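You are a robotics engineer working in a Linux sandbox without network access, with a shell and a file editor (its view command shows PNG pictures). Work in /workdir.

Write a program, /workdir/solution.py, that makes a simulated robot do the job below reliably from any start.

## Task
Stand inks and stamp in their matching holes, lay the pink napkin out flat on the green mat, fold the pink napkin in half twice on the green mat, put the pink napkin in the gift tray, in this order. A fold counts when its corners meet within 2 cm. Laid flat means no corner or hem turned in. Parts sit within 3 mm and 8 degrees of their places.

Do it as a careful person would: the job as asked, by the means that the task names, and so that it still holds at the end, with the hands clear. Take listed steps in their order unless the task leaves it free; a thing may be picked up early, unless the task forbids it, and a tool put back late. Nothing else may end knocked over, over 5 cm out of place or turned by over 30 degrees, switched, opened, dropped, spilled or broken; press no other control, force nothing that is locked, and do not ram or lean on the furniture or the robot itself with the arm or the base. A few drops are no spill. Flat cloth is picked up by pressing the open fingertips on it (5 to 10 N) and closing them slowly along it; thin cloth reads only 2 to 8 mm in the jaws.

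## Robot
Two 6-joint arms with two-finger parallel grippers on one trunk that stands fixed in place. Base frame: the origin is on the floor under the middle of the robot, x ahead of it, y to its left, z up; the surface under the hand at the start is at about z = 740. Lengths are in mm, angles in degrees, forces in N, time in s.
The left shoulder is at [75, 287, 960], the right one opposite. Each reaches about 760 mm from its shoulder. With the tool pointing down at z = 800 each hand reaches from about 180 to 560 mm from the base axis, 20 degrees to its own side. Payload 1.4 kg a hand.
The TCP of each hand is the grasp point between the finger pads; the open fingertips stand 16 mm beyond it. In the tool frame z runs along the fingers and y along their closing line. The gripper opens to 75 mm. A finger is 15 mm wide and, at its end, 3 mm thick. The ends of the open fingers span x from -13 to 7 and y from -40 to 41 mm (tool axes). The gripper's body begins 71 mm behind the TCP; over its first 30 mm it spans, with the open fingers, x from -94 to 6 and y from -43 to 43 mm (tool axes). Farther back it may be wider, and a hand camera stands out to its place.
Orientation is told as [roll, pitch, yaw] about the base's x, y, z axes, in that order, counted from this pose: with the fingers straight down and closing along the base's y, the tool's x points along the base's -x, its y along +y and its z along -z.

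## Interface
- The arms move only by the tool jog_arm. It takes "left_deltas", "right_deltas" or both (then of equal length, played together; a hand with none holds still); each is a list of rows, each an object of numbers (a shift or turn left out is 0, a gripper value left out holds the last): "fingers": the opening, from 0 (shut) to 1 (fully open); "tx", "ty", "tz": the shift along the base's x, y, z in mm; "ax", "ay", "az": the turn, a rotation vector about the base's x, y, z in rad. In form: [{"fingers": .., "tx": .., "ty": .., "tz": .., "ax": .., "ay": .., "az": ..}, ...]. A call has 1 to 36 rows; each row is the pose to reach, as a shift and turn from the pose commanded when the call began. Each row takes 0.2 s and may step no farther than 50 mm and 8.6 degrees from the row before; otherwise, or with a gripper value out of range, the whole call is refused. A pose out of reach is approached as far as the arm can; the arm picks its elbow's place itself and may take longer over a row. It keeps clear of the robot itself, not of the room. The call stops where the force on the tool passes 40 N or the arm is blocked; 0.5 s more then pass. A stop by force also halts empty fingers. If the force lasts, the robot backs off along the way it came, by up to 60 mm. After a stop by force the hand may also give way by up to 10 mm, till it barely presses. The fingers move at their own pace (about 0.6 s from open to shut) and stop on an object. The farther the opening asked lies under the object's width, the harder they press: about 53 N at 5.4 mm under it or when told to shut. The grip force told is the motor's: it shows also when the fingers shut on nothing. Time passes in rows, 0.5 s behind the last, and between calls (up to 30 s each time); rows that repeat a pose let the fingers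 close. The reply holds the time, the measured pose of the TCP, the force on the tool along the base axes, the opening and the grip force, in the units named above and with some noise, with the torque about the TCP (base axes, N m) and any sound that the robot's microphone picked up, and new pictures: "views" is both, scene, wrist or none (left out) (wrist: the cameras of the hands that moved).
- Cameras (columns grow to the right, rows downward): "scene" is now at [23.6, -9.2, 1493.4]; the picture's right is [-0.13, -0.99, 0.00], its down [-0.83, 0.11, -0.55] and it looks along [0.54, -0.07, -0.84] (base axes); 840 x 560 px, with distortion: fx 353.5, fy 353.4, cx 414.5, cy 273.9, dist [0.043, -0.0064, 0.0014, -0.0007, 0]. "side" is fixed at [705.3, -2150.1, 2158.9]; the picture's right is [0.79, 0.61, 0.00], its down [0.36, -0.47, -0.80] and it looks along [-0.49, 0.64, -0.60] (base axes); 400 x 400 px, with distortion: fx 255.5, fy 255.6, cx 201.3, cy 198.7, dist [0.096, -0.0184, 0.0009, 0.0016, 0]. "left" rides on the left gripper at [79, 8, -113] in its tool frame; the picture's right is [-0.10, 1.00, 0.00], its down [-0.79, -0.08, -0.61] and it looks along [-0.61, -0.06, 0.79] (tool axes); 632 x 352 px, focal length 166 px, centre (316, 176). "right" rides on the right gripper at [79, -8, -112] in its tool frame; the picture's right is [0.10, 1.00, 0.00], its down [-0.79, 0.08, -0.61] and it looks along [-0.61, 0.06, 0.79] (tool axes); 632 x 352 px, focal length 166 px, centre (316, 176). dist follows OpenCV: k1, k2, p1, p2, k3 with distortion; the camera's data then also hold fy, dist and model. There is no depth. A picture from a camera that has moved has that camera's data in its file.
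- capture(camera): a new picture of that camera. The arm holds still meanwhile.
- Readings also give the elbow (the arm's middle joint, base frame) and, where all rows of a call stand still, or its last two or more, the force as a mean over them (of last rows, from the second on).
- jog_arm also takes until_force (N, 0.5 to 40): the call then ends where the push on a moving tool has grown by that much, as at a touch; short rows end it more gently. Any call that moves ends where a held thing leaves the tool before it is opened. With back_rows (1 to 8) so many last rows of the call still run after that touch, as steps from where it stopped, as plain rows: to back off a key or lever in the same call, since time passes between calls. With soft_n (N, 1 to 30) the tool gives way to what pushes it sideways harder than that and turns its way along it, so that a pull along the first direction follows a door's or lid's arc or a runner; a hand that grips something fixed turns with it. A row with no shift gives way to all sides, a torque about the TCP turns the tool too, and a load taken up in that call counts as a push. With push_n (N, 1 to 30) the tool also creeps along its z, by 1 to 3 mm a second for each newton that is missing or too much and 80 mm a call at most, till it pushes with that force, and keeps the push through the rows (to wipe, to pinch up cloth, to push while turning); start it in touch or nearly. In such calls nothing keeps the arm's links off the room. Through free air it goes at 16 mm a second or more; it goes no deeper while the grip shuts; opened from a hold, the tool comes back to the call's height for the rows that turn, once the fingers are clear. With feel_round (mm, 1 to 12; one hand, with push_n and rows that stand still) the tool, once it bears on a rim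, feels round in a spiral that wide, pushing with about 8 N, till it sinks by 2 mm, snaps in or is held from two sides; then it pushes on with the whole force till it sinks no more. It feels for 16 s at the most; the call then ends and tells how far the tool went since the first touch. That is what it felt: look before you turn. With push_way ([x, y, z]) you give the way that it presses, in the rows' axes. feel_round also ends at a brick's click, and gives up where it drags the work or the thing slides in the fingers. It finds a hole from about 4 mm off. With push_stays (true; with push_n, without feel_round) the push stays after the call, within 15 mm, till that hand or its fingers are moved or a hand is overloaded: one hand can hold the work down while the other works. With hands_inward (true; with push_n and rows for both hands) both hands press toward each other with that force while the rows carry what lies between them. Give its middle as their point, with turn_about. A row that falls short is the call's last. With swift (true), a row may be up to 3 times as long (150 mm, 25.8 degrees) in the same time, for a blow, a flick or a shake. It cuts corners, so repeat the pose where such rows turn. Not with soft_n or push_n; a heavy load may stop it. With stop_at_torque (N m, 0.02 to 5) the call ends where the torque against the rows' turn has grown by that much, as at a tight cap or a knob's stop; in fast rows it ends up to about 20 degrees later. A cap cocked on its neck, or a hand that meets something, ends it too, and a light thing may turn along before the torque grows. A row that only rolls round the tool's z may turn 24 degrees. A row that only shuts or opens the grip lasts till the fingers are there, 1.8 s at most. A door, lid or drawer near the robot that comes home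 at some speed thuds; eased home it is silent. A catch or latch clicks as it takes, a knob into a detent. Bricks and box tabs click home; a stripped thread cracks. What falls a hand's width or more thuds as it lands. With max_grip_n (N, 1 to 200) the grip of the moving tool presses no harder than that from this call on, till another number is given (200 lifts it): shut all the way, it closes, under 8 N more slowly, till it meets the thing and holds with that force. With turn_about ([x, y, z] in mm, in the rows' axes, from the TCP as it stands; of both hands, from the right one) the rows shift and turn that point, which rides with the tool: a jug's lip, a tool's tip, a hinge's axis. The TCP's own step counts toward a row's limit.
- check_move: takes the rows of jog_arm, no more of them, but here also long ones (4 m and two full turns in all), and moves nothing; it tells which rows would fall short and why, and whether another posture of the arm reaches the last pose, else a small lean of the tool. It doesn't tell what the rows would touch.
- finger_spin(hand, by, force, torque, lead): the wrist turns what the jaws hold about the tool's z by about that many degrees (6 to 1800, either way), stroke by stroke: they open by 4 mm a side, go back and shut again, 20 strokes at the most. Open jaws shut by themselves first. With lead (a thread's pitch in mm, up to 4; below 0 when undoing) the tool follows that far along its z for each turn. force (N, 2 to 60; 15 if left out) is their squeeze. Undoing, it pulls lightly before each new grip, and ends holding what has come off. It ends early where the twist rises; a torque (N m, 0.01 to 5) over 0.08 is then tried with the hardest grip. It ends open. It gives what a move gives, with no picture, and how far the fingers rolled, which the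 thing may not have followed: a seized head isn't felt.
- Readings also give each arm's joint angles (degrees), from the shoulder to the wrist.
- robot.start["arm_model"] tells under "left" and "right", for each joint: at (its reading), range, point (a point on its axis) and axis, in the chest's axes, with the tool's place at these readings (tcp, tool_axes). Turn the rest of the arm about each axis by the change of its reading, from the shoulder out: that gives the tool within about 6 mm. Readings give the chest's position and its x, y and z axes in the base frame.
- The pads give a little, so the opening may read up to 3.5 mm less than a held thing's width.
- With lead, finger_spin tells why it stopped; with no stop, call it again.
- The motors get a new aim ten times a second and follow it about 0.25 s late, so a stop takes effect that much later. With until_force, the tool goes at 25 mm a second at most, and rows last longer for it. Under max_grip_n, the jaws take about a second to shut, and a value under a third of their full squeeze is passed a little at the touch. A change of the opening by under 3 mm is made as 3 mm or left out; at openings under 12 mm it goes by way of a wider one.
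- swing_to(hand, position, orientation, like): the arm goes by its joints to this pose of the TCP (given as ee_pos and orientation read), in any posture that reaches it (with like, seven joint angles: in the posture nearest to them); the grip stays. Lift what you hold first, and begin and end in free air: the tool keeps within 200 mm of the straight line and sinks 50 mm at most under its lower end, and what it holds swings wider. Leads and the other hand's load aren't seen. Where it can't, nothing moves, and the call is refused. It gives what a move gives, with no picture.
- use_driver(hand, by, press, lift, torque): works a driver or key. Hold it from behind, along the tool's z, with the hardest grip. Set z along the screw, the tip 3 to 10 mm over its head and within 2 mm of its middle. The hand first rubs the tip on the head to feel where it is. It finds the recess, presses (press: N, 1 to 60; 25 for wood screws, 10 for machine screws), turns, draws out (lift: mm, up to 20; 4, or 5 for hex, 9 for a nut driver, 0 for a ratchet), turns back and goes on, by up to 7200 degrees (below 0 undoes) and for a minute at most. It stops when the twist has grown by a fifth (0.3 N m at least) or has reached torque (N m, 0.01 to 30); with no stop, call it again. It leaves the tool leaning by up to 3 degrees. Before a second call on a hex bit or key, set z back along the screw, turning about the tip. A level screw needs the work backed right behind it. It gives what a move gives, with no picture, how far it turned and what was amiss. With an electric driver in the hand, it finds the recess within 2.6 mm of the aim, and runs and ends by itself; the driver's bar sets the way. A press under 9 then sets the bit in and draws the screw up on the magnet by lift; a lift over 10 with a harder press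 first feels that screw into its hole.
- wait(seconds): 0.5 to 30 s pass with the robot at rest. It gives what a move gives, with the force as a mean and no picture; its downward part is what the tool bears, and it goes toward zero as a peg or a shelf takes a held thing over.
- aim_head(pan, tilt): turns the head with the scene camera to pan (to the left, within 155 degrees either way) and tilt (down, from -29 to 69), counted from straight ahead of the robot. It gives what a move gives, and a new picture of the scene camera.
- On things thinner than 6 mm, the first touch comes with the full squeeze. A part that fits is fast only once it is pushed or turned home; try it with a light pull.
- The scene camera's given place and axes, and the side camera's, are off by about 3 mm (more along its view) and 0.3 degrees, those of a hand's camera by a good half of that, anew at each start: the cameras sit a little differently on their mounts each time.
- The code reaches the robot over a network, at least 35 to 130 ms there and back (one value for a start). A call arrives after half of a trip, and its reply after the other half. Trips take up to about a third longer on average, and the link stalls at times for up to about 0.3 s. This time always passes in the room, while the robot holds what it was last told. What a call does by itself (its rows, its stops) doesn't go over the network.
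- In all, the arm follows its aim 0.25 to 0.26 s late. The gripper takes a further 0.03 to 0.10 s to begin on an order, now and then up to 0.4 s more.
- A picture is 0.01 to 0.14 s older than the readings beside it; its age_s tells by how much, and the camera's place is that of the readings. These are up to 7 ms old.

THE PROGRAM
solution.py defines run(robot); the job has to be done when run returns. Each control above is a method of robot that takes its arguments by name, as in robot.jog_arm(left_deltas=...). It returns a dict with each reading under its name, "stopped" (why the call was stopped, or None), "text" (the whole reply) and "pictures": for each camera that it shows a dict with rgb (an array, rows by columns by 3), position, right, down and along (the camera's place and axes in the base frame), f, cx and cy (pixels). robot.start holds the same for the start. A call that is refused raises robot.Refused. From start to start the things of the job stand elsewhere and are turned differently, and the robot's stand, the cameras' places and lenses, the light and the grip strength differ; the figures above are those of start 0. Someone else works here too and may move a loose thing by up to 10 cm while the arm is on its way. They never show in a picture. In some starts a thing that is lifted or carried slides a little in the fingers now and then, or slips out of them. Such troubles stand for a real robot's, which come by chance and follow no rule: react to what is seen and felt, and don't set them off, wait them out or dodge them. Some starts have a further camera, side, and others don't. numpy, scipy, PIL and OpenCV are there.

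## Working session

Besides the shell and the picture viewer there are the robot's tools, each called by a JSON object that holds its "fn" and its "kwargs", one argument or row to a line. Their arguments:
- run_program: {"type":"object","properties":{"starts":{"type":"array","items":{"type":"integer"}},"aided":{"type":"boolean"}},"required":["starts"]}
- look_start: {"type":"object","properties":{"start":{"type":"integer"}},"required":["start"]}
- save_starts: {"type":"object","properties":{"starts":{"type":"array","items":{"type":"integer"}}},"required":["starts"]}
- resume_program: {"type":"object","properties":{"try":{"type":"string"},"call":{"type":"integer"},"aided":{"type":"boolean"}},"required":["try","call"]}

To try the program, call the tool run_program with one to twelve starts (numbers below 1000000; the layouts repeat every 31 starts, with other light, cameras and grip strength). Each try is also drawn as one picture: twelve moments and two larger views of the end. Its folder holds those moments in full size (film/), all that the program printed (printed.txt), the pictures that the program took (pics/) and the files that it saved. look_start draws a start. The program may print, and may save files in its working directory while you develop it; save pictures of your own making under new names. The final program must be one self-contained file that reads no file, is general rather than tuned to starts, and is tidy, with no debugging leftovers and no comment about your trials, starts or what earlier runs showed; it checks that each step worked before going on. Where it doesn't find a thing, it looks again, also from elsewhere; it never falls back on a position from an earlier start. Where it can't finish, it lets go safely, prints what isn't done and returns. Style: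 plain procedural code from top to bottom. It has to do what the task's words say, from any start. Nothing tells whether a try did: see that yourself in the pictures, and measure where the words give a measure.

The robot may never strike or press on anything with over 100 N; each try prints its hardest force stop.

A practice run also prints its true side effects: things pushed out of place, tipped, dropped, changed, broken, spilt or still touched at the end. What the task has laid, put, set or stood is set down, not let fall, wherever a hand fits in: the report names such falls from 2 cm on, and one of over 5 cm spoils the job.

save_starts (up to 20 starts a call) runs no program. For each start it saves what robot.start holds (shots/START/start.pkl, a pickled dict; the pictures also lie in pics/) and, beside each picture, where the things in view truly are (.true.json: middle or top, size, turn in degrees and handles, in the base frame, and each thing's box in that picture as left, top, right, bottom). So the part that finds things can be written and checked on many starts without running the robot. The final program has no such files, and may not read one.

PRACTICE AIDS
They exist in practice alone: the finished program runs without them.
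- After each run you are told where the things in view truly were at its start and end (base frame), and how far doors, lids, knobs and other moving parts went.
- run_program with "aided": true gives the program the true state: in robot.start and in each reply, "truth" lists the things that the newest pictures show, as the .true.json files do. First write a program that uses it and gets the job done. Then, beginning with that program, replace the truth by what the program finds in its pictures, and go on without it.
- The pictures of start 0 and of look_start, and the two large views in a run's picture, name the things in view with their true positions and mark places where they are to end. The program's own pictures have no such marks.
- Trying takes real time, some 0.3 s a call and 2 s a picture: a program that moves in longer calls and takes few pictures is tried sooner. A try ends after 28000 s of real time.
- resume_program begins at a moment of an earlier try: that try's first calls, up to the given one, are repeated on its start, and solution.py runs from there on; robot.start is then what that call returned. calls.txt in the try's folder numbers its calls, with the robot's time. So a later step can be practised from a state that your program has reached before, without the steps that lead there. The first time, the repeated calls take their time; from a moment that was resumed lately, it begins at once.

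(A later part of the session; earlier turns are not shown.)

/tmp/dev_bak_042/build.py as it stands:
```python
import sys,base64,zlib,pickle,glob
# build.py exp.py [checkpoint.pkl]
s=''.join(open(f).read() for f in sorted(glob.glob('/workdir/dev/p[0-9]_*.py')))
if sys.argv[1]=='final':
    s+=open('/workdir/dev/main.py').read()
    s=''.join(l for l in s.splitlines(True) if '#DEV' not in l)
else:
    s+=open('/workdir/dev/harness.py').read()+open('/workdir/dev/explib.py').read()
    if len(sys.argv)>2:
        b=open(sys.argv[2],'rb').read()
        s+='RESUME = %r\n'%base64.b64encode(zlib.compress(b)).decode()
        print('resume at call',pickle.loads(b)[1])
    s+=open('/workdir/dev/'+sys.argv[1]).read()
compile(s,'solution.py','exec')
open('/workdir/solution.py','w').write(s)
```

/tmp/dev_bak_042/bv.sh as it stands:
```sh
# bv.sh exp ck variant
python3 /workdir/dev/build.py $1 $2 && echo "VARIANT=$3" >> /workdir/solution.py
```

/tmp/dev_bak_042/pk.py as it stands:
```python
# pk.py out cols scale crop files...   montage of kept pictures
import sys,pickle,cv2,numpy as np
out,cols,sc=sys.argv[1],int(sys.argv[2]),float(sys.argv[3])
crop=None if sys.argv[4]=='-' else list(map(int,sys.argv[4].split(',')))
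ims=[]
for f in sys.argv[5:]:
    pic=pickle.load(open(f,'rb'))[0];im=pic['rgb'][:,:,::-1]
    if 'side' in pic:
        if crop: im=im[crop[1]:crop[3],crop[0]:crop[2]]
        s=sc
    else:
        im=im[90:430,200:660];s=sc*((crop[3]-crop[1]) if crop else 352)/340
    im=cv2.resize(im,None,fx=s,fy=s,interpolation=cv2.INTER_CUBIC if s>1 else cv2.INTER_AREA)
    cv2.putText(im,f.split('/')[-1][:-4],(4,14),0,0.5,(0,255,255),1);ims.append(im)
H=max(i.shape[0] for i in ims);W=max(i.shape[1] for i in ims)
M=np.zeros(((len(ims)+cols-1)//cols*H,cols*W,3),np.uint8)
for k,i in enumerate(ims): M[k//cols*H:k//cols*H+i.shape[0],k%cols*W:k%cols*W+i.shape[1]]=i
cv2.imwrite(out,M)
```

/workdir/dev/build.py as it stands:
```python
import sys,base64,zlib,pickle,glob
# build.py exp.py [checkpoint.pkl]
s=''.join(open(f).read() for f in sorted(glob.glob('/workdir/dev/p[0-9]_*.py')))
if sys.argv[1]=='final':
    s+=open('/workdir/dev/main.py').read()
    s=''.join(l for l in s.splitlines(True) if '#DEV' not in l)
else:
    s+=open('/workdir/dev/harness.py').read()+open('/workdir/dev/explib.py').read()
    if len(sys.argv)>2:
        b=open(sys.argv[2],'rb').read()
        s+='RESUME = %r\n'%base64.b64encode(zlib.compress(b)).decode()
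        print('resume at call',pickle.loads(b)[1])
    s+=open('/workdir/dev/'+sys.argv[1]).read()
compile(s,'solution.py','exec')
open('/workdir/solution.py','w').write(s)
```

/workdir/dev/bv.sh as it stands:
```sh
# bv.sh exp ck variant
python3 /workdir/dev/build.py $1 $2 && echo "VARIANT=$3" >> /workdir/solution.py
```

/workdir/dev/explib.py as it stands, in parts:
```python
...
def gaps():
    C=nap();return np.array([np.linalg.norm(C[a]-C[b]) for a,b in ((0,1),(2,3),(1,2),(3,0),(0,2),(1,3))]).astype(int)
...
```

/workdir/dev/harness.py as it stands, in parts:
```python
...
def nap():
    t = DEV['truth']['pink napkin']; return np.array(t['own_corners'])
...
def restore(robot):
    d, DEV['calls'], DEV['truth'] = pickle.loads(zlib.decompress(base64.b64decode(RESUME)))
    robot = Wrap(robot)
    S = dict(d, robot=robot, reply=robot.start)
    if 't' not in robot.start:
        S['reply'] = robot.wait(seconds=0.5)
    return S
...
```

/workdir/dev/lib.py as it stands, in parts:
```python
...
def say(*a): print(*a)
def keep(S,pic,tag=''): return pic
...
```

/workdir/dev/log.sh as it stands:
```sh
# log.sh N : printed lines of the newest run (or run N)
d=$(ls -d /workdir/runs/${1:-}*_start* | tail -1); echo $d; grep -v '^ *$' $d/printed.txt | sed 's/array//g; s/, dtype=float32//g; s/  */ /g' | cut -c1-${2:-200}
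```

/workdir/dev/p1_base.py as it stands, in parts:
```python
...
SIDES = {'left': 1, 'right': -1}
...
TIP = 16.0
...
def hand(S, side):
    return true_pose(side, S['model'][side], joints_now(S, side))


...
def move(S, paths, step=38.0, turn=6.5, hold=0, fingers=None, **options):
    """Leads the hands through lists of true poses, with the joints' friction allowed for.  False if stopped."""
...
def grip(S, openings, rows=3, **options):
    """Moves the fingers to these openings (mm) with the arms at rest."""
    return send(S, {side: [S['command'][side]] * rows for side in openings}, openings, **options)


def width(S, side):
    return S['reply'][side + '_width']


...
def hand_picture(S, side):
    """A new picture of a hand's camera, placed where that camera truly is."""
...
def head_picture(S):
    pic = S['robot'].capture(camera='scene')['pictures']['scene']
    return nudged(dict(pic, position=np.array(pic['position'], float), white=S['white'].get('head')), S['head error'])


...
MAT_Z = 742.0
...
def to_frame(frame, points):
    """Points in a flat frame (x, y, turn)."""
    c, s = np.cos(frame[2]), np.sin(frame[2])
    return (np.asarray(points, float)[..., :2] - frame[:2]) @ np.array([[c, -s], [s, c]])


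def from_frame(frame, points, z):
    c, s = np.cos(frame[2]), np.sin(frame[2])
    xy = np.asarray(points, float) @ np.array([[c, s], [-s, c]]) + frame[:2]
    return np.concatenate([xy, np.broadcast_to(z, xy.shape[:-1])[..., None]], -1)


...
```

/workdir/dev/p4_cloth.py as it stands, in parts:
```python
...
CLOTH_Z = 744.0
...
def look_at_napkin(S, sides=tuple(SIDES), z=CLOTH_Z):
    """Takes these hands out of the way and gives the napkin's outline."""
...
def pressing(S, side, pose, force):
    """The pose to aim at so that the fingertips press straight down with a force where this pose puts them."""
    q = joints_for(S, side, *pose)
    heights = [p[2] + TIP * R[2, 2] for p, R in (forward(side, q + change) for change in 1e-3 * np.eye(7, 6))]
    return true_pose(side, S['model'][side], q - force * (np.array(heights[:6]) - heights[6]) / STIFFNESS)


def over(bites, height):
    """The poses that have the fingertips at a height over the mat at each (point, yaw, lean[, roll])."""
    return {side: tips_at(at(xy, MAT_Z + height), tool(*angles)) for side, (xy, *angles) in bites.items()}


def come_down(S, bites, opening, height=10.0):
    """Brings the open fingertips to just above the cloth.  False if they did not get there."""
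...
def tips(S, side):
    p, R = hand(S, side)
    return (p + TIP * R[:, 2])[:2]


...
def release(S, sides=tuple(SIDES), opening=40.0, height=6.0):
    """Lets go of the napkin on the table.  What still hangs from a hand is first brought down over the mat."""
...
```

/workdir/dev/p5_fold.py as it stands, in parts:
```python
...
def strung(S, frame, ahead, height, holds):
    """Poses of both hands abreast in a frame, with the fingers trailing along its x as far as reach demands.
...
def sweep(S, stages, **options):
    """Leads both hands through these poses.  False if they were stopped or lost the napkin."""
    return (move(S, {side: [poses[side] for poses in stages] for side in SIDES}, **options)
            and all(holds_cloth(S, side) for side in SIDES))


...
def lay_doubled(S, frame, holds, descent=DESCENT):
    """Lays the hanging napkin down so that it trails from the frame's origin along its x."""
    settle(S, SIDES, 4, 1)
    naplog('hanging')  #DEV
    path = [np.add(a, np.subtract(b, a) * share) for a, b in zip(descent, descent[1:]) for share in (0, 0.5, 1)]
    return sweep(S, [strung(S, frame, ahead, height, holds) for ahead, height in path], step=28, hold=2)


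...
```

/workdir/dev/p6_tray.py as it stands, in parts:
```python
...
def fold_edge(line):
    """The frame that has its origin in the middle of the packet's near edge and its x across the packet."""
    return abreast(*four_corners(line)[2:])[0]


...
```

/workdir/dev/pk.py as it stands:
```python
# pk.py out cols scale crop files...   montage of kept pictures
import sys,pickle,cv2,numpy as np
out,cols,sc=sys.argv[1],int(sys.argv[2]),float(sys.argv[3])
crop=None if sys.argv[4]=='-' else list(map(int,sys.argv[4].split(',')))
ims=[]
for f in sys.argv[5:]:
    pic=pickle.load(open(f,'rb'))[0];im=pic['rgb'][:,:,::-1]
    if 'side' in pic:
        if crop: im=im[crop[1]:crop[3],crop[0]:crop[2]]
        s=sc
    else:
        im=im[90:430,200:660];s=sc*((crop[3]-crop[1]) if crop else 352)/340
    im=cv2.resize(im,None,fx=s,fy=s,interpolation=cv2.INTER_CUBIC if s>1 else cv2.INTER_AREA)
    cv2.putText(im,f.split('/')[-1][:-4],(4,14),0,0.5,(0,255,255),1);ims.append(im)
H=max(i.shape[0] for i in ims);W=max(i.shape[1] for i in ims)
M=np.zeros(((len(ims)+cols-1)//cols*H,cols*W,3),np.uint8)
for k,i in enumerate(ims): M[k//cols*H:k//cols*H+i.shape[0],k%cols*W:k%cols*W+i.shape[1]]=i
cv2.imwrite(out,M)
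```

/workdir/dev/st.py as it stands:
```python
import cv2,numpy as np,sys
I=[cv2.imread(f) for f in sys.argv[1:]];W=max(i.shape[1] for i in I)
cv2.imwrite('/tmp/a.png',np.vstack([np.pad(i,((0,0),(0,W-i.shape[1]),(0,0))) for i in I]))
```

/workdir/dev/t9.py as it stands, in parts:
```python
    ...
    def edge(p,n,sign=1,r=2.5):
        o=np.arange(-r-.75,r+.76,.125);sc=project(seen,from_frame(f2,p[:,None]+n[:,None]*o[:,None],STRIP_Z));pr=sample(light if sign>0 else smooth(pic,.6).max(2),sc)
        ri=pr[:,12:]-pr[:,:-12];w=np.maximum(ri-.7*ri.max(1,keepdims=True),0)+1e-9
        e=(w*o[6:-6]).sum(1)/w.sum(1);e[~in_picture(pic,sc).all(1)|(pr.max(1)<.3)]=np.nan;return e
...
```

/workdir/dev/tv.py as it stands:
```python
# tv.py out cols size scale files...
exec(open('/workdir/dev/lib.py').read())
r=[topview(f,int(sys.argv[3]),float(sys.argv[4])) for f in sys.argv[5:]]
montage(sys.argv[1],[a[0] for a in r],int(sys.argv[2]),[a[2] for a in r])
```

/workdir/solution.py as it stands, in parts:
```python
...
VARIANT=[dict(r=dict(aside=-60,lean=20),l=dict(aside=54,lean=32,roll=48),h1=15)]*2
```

View /tmp/a.png

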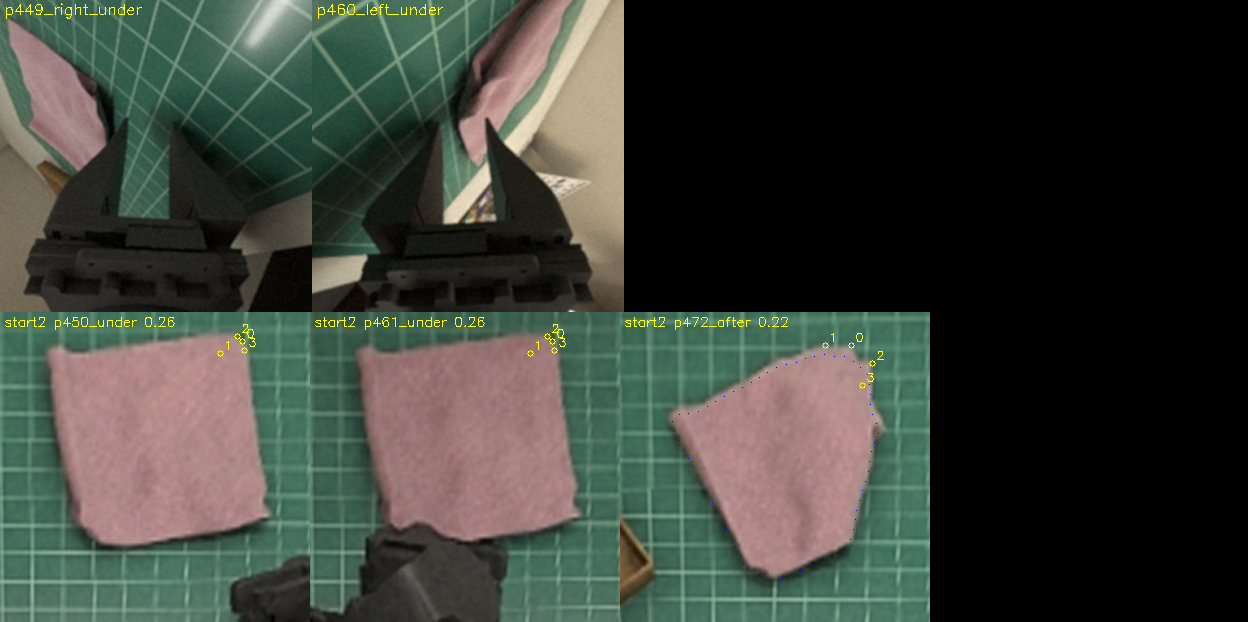

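```bash
cd /workdir; cat > dev/exp30.py <<'E'
def grab(S,edge,side,aside,lean,inside=30,out=10,roll=0,force=4,follow=1,rows=6,dz=2,then=None):
    turn=-90*SIDES[side];opening=inside+out;up=opening/2*np.sin(np.radians(roll));half=opening/2*np.cos(np.radians(roll))
    bite=lambda a:{side:(from_frame(edge,[a,aside],0)[:2],np.degrees(edge[2])+turn,lean,-np.sign(turn)*roll)}
    pr=lambda s:pressing(S,side,over(bite(half-out+follow*half*s),dz+up*(1-s))[side],force)
    come_down(S,bite(half-out),opening,up+15);a=nap()
    move(S,{side:[over(bite(half-out),dz+up)[side],pr(0)]},step=10,hold=2);f=S['reply'][side+'_force'];p0=to_frame(edge,tips(S,side));p,R=hand(S,side);z0=(p+TIP*R[:,2]-MAT_Z)[2]
    keep(S,hand_picture(S,side),'grabbed')
    if not move(S,{side:[pr(s) for s in np.linspace(0,1,rows+1)[1:]]},hold=2,fingers={side:np.linspace(opening,0,rows+1)[1:]}): grip(S,{side:0})
    p,R=hand(S,side);p1=to_frame(edge,tips(S,side))
    say(side,'f',f,S['reply'][side+'_force'],'w',width(S,side),'tips',p0,z0.round(1),p1,(p+TIP*R[:,2]-MAT_Z)[2].round(1),'shift',(to_frame(edge,nap())-to_frame(edge,a)).T.round().tolist())
    keep(S,hand_picture(S,side),'grabbed')
    hold=aside,turn,then or lean,roll
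    move(S,strung(S,edge,p1[0],10,{side:hold}),hold=1)
    return p1[0],hold
def cycle(S,V):
    line=look_at_napkin(S,z=CLOTH_Z+6);edge=fold_edge(line);say('==',V);say('before',to_frame(edge,nap()).T.round().tolist(),gaps().max())
    got={side:grab(S,edge,side,**V[side[0]]) for side in V.get('order',('left','right'))}
    x=np.mean([g[0] for g in got.values()]);holds={s:g[1] for s,g in got.items()}
    later={s:(h[0],h[1],V.get('leans',(32,20))[s=='right'],V.get('trail',30)) for s,h in holds.items()}
    sweep(S,[strung(S,edge,a,h,holds) for a,h in ((x,25),(90,120))]+[strung(S,edge,240,190,later)],step=24,hold=3)
    say('hang',to_frame(edge,nap()).T.round().tolist(),932-nap()[:,2],[width(S,s) for s in SIDES])
    lay_doubled(S,np.r_[from_frame(edge,[45,0],0)[:2],edge[2]],later,((220,187),(130,137),(30,31),(0,14)))
    release(S,opening=26,height=14);S['tag']='after';line=look_at_napkin(S,z=CLOTH_Z+6);say('AFTER',to_frame(fold_edge(line),nap()).T.round().tolist(),gaps().max())
def run(robot):
    S=restore(robot);S['F']=dict(trail=10)
    try:
        for V in VARIANT:
            cycle(S,V)
            if gaps().max()>35: break
    except Exception: print(traceback.format_exc())
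    print(' \n'*1100)
E
cat > dev/g.sh <<'E'
cd /workdir; d=$(ls -d runs/*_start* | tail -1); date; sh dev/log.sh "" 200| grep -v ' open '; python3 dev/pk.py /tmp/b.png 4 1.3 200,60,440,260 $(ls $d/p*_grabbed.pkl | head -4); python3 dev/tv.py /tmp/c.png 4 310 0.8 $d/p*head_after.pkl;python3 dev/st.py /tmp/b.png /tmp/c.png
E
sh dev/bv.sh exp30.py runs/043_start2/ck_staged.pkl '[dict(l=dict(aside=60,lean=12,inside=34,force=3,then=40),r=dict(aside=-58,lean=8,inside=40,force=5))]*2'
```

```text
resume at call 468
```

{"fn": "resume_program", "kwargs": {
  "try": "043_start2",
  "call": 468,
  "aided": true
}}

```text
start 2: the program ran to its end; ended at 883 s after 61 calls; force stops 0; side effects: none; picture: runs/047_start2/film.png
truly, at the start (base frame, mm): gift tray middle [388.0, 220.0, 754.0], turned -149.0 degrees; blue ink bottle middle [219.0, -226.0, 769.0], turned 35.0 degrees; red ink bottle middle [311.0, -356.0, 769.0], turned 108.0 degrees; yellow ink bottle middle [404.0, -383.0, 769.0], turned -34.0 degrees; green ink bottle middle [259.0, -396.0, 769.0], turned 0.0 degrees; snowflake stamp middle [424.0, -454.0, 767.0], turned 18.0 degrees; pink napkin middle [561.0, -326.0, 756.0], its own corners [[530.0, -233.0, 744.0], [513.0, -313.0, 741.0], [552.0, -492.0, 741.0], [644.0, -270.0, 741.0]], 32% lying open; green mat top [425.0, -100.0, 742.0], turned -90.0 degrees; gift tray top [405.0, 194.0, 746.0], turned -149.0 degrees
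truly, at the end (base frame, mm): gift tray middle [386.0, 185.0, 754.0], turned 166.0 degrees; blue ink bottle middle [490.0, 268.0, 773.0], turned 137.0 degrees; red ink bottle middle [452.0, 277.0, 773.0], turned -157.0 degrees; yellow ink bottle middle [413.0, 287.0, 773.0], turned 65.0 degrees; green ink bottle middle [376.0, 296.0, 773.0], turned 104.0 degrees; snowflake stamp middle [336.0, 306.0, 771.0], turned 132.0 degrees; pink napkin middle [418.0, -113.0, 745.0], its own corners [[479.0, -171.0, 746.0], [477.0, -174.0, 745.0], [482.0, -219.0, 744.0], [481.0, -210.0, 743.0]], 29% lying open; green mat top [425.0, -100.0, 742.0], turned -90.0 degrees; gift tray top [379.0, 154.0, 746.0], turned 166.0 degrees; green album page middle [347.0, -615.0, 755.0], turned -87.0 degrees
 open 0.08 top 954.0 [[601, -153, 826], [600, -158, 825], [570, -194, 807], [572, -182, 803]] 
[529 883s r343] after open 0.29 top 761.0 [[479, -171, 746], [477, -174, 745], [482, -219, 744], [481, -210, 743]] 
[529 883s r343] AFTER [[144.0, 142.0, 153.0, 150.0], [-63.0, -66.0, -110.0, -102.0]] 48
```

```bash
sh /workdir/dev/g.sh
```

```text
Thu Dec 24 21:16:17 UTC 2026
/workdir/runs/047_start2
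[469 783s r2] == {'l': {'aside': 60, 'lean': 12, 'inside': 34, 'force': 3, 'then': 40}, 'r': {'aside': -58, 'lean': 8, 'inside': 40, 'force': 5}}
[469 783s r2] before [[152.0, 136.0, 145.0, 134.0], [-75.0, -78.0, -78.0, -80.0]] 18
[478 797s r33] left f [1.2, -2.2, 10.6] [-7.4, 6.6, 8.2] w 2.9 tips [12.1 63.7] -0.4 [23.7 62.6] 0.3 shift [[-3.0, 2.0, 1.0, 1.0], [14.0, 10.0, 4.0, 3.0]]
[489 814s r99] right f [0.3, -0.3, 13.9] [-8.3, -1.0, 12.6] w 5.9 tips [ 10.6 -58. ] 0.1 [ 30.6 -57.1] 0.1 shift [[-6.0, -2.0, -3.0, -3.0], [-4.0, -2.0, -2.0, -2.0]]
[492 820s r125] hang [[245.0, 246.0, 255.0, 230.0], [-59.0, -69.0, -83.0, -73.0]] [117. 112. 123. 129.] [2.9, 2.9]
[499 834s r183] AFTER [[153.0, 151.0, 155.0, 144.0], [-57.0, -61.0, -83.0, -66.0]] 27
[500 834s r184] == {'l': {'aside': 60, 'lean': 12, 'inside': 34, 'force': 3, 'then': 40}, 'r': {'aside': -58, 'lean': 8, 'inside': 40, 'force': 5}}
[500 834s r184] before [[153.0, 151.0, 155.0, 144.0], [-57.0, -61.0, -83.0, -65.0]] 27
[509 848s r214] left f [1.1, -1.7, 11.7] [-9.6, 5.4, 8.0] w 2.0 tips [ 8.7 63.2] -0.7 [17.5 63. ] 0.0 shift [[-1.0, -1.0, 1.0, 0.0], [4.0, 4.0, 3.0, 2.0]]
[519 864s r272] right f [0.7, 0.1, 16.0] [-8.7, 0.6, 12.8] w 7.5 tips [ 14.7 -56.4] 0.6 [ 32.6 -56. ] 0.6 shift [[-4.0, -2.0, -2.0, -2.0], [-4.0, -2.0, -3.0, -2.0]]
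[522 870s r300] hang [[250.0, 247.0, 238.0, 214.0], [-63.0, -71.0, -117.0, -94.0]] [118. 119. 126. 135.] [2.0, 3.3]
[529 883s r343] AFTER [[144.0, 142.0, 153.0, 150.0], [-63.0, -66.0, -110.0, -102.0]] 48
```

View /tmp/a.png

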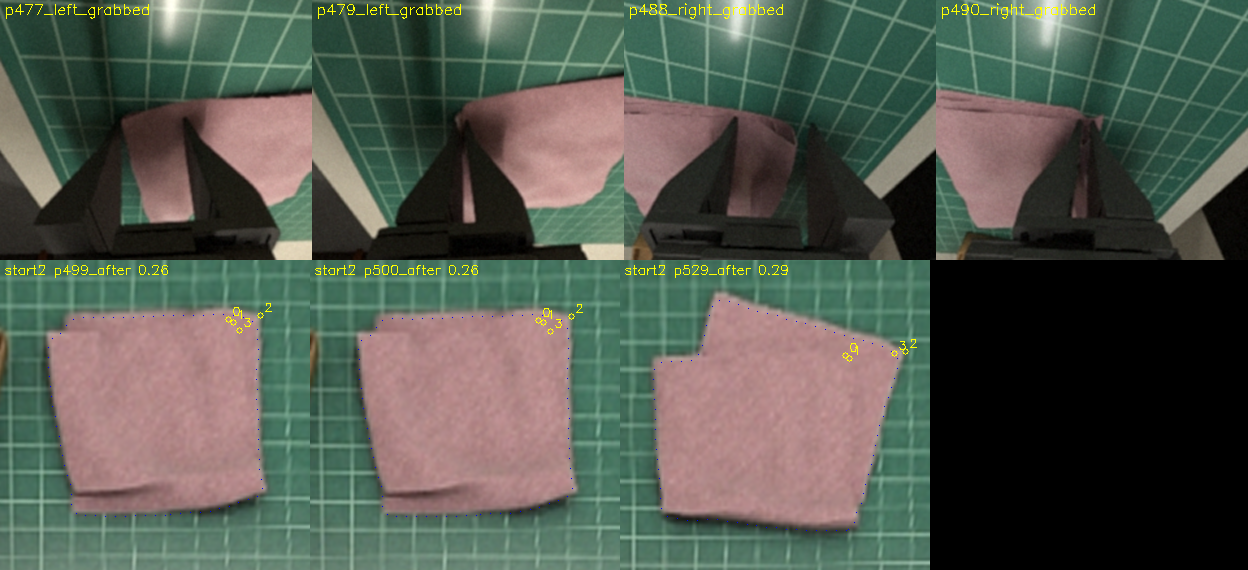

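```bash
cd /workdir; python3 - <<'E'
s=open('dev/exp30.py').read()
i=s.index('def cycle');j=s.index('def run')
s=s[:i]+'''def cycle(S,V):
    line=look_at_napkin(S,z=CLOTH_Z+6);edge=fold_edge(line);say('==',V);say('before',to_frame(edge,nap()).T.round().tolist(),gaps().max())
    x,hold=grab(S,edge,'left',0,6,**V['g'])
    P=lambda a,h,t:strung(S,edge,a,h,{'left':hold[:3]+(t,)})['left']
    for path in V['paths']:
        move(S,{'left':[P(*p) for p in path]},step=V.get('step',20),hold=3)
        say('at',path[-1],to_frame(edge,nap()).T.round().tolist(),nap()[:,2]-742,width(S,'left'),gaps().max())
        if path is V['paths'][0]: keep(S,hand_picture(S,'left'),'grabbed');keep(S,head_picture(S),'after')
    release(S,['left'],opening=26,height=10);S['tag']='after';line=look_at_napkin(S,z=CLOTH_Z+6);say('AFTER',to_frame(fold_edge(line),nap()).T.round().tolist(),gaps().max())
'''+s[j:]
open('dev/exp33.py','w').write(s)
E
sh dev/bv.sh exp33.py runs/043_start2/ck_staged.pkl '[dict(g=dict(inside=36,force=4),paths=[[(30,25,0),(90,120,15),(260,185,30)],[(175,130,30),(85,28,30),(55,12,30)]])]*2'
```

```text
resume at call 468
```

{"fn": "resume_program", "kwargs": {
  "try": "043_start2",
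  "call": 468,
  "aided": true
}}

```text
start 2: the program ran to its end; ended at 849 s after 42 calls; force stops 0; side effects: none; picture: runs/048_start2/film.png
truly, at the start (base frame, mm): gift tray middle [388.0, 220.0, 754.0], turned -149.0 degrees; blue ink bottle middle [219.0, -226.0, 769.0], turned 35.0 degrees; red ink bottle middle [311.0, -356.0, 769.0], turned 108.0 degrees; yellow ink bottle middle [404.0, -383.0, 769.0], turned -34.0 degrees; green ink bottle middle [259.0, -396.0, 769.0], turned 0.0 degrees; snowflake stamp middle [424.0, -454.0, 767.0], turned 18.0 degrees; pink napkin middle [561.0, -326.0, 756.0], its own corners [[530.0, -233.0, 744.0], [513.0, -313.0, 741.0], [552.0, -492.0, 741.0], [644.0, -270.0, 741.0]], 32% lying open; green mat top [425.0, -100.0, 742.0], turned -90.0 degrees; gift tray top [405.0, 194.0, 746.0], turned -149.0 degrees
truly, at the end (base frame, mm): gift tray middle [386.0, 185.0, 754.0], turned 166.0 degrees; blue ink bottle middle [490.0, 268.0, 773.0], turned 137.0 degrees; red ink bottle middle [452.0, 277.0, 773.0], turned -157.0 degrees; yellow ink bottle middle [413.0, 287.0, 773.0], turned 65.0 degrees; green ink bottle middle [376.0, 296.0, 773.0], turned 104.0 degrees; snowflake stamp middle [336.0, 306.0, 771.0], turned 132.0 degrees; pink napkin middle [438.0, -93.0, 748.0], its own corners [[508.0, -165.0, 743.0], [515.0, -151.0, 746.0], [532.0, -147.0, 744.0], [546.0, -125.0, 744.0]], 27% lying open; green mat top [425.0, -100.0, 742.0], turned -90.0 degrees; gift tray top [379.0, 154.0, 746.0], turned 166.0 degrees; green album page middle [347.0, -615.0, 755.0], turned -87.0 degrees
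t (55, 12, 30) [[154.0, 165.0, 184.0, 202.0], [-88.0, -76.0, -77.0, -58.0]] [1. 5. 2. 2.] 2.6 56
[510 849s r216] after open 0.27 top 768.0 [[508, -165, 743], [515, -151, 746], [532, -147, 744], [546, -125, 744]] 
[510 849s r216] AFTER [[120.0, 130.0, 148.0, 167.0], [-88.0, -77.0, -77.0, -60.0]] 55
```

```bash
sh /workdir/dev/g.sh
```

```text
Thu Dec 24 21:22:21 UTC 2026
/workdir/runs/048_start2
[469 783s r2] == {'g': {'inside': 36, 'force': 4}, 'paths': [[(30, 25, 0), (90, 120, 15), (260, 185, 30)], [(175, 130, 30), (85, 28, 30), (55, 12, 30)]]}
[469 783s r2] before [[152.0, 136.0, 145.0, 134.0], [-75.0, -78.0, -78.0, -80.0]] 18
[478 797s r39] left f [4.4, -9.1, 12.2] [-11.1, 11.0, 7.7] w 3.1 tips [11.1 4. ] -0.6 [22.2 4. ] 0.2 shift [[-10.0, -5.0, -3.0, -2.0], [2.0, 1.0, 0.0, 0.0]]
[481 804s r62] at (260, 185, 30) [[259.0, 261.0, 255.0, 242.0], [-55.0, -53.0, -47.0, -25.0]] [53. 53. 32. 26.] 2.9 43
[484 808s r82] at (55, 12, 30) [[167.0, 163.0, 175.0, 167.0], [-80.0, -77.0, -80.0, -75.0]] [2. 2. 2. 1.] 2.9 12
[489 816s r100] AFTER [[141.0, 138.0, 150.0, 142.0], [-86.0, -83.0, -86.0, -81.0]] 12
[490 816s r101] == {'g': {'inside': 36, 'force': 4}, 'paths': [[(30, 25, 0), (90, 120, 15), (260, 185, 30)], [(175, 130, 30), (85, 28, 30), (55, 12, 30)]]}
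[490 816s r101] before [[141.0, 138.0, 150.0, 142.0], [-85.0, -83.0, -86.0, -80.0]] 12
[499 830s r138] left f [-0.6, 0.3, 11.6] [-4.5, 3.0, 9.2] w 2.6 tips [12.3 8.3] -0.5 [24.6 7.4] 0.4 shift [[-5.0, -3.0, -2.0, -1.0], [1.0, 3.0, 4.0, 2.0]]
[502 837s r173] at (260, 185, 30) [[261.0, 259.0, 258.0, 256.0], [-60.0, -59.0, -64.0, -44.0]] [59. 50. 31. 8.] 2.6 53
[505 842s r195] at (55, 12, 30) [[154.0, 165.0, 184.0, 202.0], [-88.0, -76.0, -77.0, -58.0]] [1. 5. 2. 2.] 2.6 56
[510 849s r216] AFTER [[120.0, 130.0, 148.0, 167.0], [-88.0, -77.0, -77.0, -60.0]] 55
```

View /tmp/a.png

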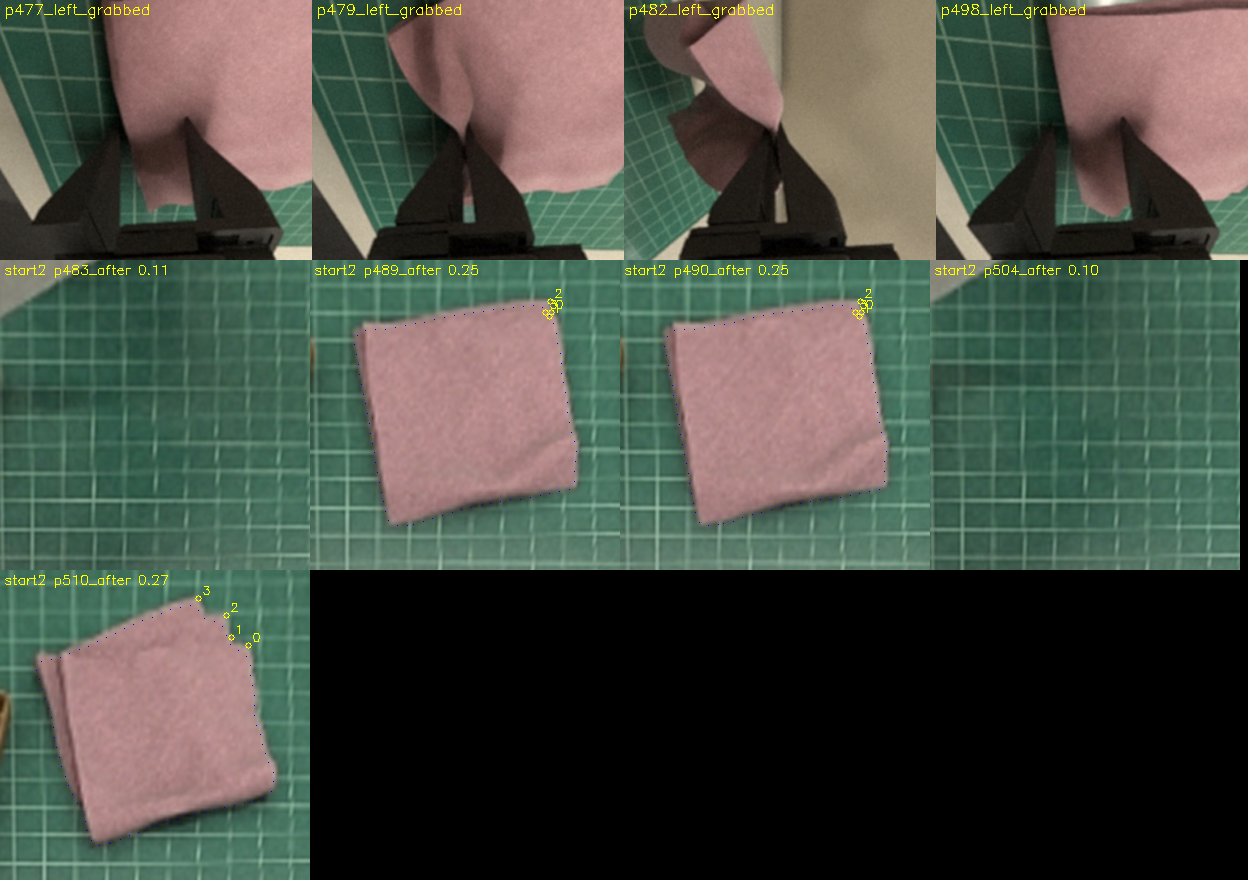

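```bash
cd /workdir; sed -i "s/keep(S,head_picture(S),'after')//" dev/exp33.py; sh dev/bv.sh exp33.py runs/043_start2/ck_staged.pkl '[dict(g=dict(inside=i,out=10,force=1.5),step=12,paths=[[(10,12,0),(0,50,10)],[(-30,50,10),(-30,10,10)]]) for i in (16,12)]+[dict(g=dict(inside=16,out=10,force=1.5),paths=[[(10,25,0),(90,120,15),(300,195,30)],[(215,135,10),(125,28,0),(95,12,0)]])]'
```

```text
resume at call 468
```

{"fn": "resume_program", "kwargs": {
  "try": "043_start2",
  "call": 468,
  "aided": true
}}

```text
start 2: the program ran to its end; ended at 874 s after 60 calls; force stops 0; side effects: none; picture: runs/049_start2/film.png
truly, at the start (base frame, mm): gift tray middle [388.0, 220.0, 754.0], turned -149.0 degrees; blue ink bottle middle [219.0, -226.0, 769.0], turned 35.0 degrees; red ink bottle middle [311.0, -356.0, 769.0], turned 108.0 degrees; yellow ink bottle middle [404.0, -383.0, 769.0], turned -34.0 degrees; green ink bottle middle [259.0, -396.0, 769.0], turned 0.0 degrees; snowflake stamp middle [424.0, -454.0, 767.0], turned 18.0 degrees; pink napkin middle [561.0, -326.0, 756.0], its own corners [[530.0, -233.0, 744.0], [513.0, -313.0, 741.0], [552.0, -492.0, 741.0], [644.0, -270.0, 741.0]], 32% lying open; green mat top [425.0, -100.0, 742.0], turned -90.0 degrees; gift tray top [405.0, 194.0, 746.0], turned -149.0 degrees
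truly, at the end (base frame, mm): gift tray middle [386.0, 185.0, 754.0], turned 166.0 degrees; blue ink bottle middle [490.0, 268.0, 773.0], turned 137.0 degrees; red ink bottle middle [452.0, 277.0, 773.0], turned -157.0 degrees; yellow ink bottle middle [413.0, 287.0, 773.0], turned 65.0 degrees; green ink bottle middle [376.0, 296.0, 773.0], turned 104.0 degrees; snowflake stamp middle [336.0, 306.0, 771.0], turned 132.0 degrees; pink napkin middle [376.0, -89.0, 755.0], its own corners [[464.0, -144.0, 743.0], [460.0, -145.0, 743.0], [417.0, -139.0, 743.0], [395.0, -136.0, 743.0]], 21% lying open; green mat top [425.0, -100.0, 742.0], turned -90.0 degrees; gift tray top [379.0, 154.0, 746.0], turned 166.0 degrees; green album page middle [347.0, -615.0, 755.0], turned -87.0 degrees
 at (95, 12, 0) [[236.0, 233.0, 195.0, 172.0], [-65.0, -65.0, -56.0, -50.0]] [1. 1. 1. 1.] 2.9 65
[528 874s r236] after open 0.21 top 775.0 [[464, -144, 743], [460, -145, 743], [417, -139, 743], [395, -136, 743]] 
[528 874s r236] AFTER [[150.0, 146.0, 103.0, 82.0], [-47.0, -47.0, -39.0, -35.0]] 69
```

```bash
sh /workdir/dev/g.sh
```

```text
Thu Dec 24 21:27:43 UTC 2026
/workdir/runs/049_start2
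[469 783s r2] == {'g': {'inside': 16, 'out': 10, 'force': 1.5}, 'step': 12, 'paths': [[(10, 12, 0), (0, 50, 10)], [(-30, 50, 10), (-30, 10, 10)]]}
[469 783s r2] before [[152.0, 136.0, 145.0, 134.0], [-75.0, -78.0, -78.0, -80.0]] 18
[478 797s r35] left f [0.1, -0.6, 8.6] [-10.0, 11.4, 6.4] w 3.3 tips [-1.1 3. ] 0.4 [4.9 3.7] 0.6 shift [[-3.0, -1.0, -1.0, 0.0], [1.0, 0.0, 1.0, 0.0]]
[481 801s r54] at (0, 50, 10) [[129.0, 115.0, 124.0, 113.0], [-74.0, -77.0, -77.0, -79.0]] [1. 2. 1. 1.] 3.3 16
[483 804s r69] at (-30, 10, 10) [[99.0, 85.0, 94.0, 83.0], [-77.0, -80.0, -79.0, -82.0]] [1. 2. 1. 1.] 3.3 16
[488 812s r88] AFTER [[146.0, 133.0, 142.0, 131.0], [-77.0, -79.0, -80.0, -82.0]] 16
[489 812s r89] == {'g': {'inside': 12, 'out': 10, 'force': 1.5}, 'step': 12, 'paths': [[(10, 12, 0), (0, 50, 10)], [(-30, 50, 10), (-30, 10, 10)]]}
[489 812s r89] before [[144.0, 131.0, 140.0, 128.0], [-81.0, -82.0, -83.0, -85.0]] 16
[498 826s r118] left f [-1.0, 1.7, 8.2] [-6.0, 8.0, 6.5] w 2.2 tips [ 2.5 -2.6] 0.4 [ 4. -0.1] 0.7 shift [[-3.0, -1.0, -1.0, -1.0], [-0.0, -1.0, 0.0, -1.0]]
[501 830s r135] at (0, 50, 10) [[121.0, 111.0, 119.0, 108.0], [-78.0, -80.0, -80.0, -82.0]] [1. 2. 1. 1.] 2.2 13
[503 833s r148] at (-30, 10, 10) [[92.0, 82.0, 91.0, 79.0], [-77.0, -79.0, -80.0, -82.0]] [1. 2. 1. 1.] 2.2 13
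[508 841s r162] AFTER [[144.0, 133.0, 142.0, 130.0], [-87.0, -90.0, -90.0, -92.0]] 14
[509 841s r163] == {'g': {'inside': 16, 'out': 10, 'force': 1.5}, 'paths': [[(10, 25, 0), (90, 120, 15), (300, 195, 30)], [(215, 135, 10), (125, 28, 0), (95, 12, 0)]]}
[509 841s r163] before [[143.0, 133.0, 141.0, 130.0], [-88.0, -91.0, -91.0, -93.0]] 14
[518 855s r187] left f [-0.6, 0.7, 7.9] [-5.7, 6.3, 6.9] w 2.9 tips [0.3 2.2] -0.1 [4.4 2.8] -0.7 shift [[-4.0, -3.0, -3.0, -2.0], [2.0, 1.0, 1.0, 1.0]]
[521 862s r207] at (300, 195, 30) [[311.0, 311.0, 298.0, 266.0], [-56.0, -55.0, -53.0, -44.0]] [36. 32. 29. 28.] 2.6 46
[523 866s r223] at (95, 12, 0) [[236.0, 233.0, 195.0, 172.0], [-65.0, -65.0, -56.0, -50.0]] [1. 1. 1. 1.] 2.9 65
[528 874s r236] AFTER [[150.0, 146.0, 103.0, 82.0], [-47.0, -47.0, -39.0, -35.0]] 69
```

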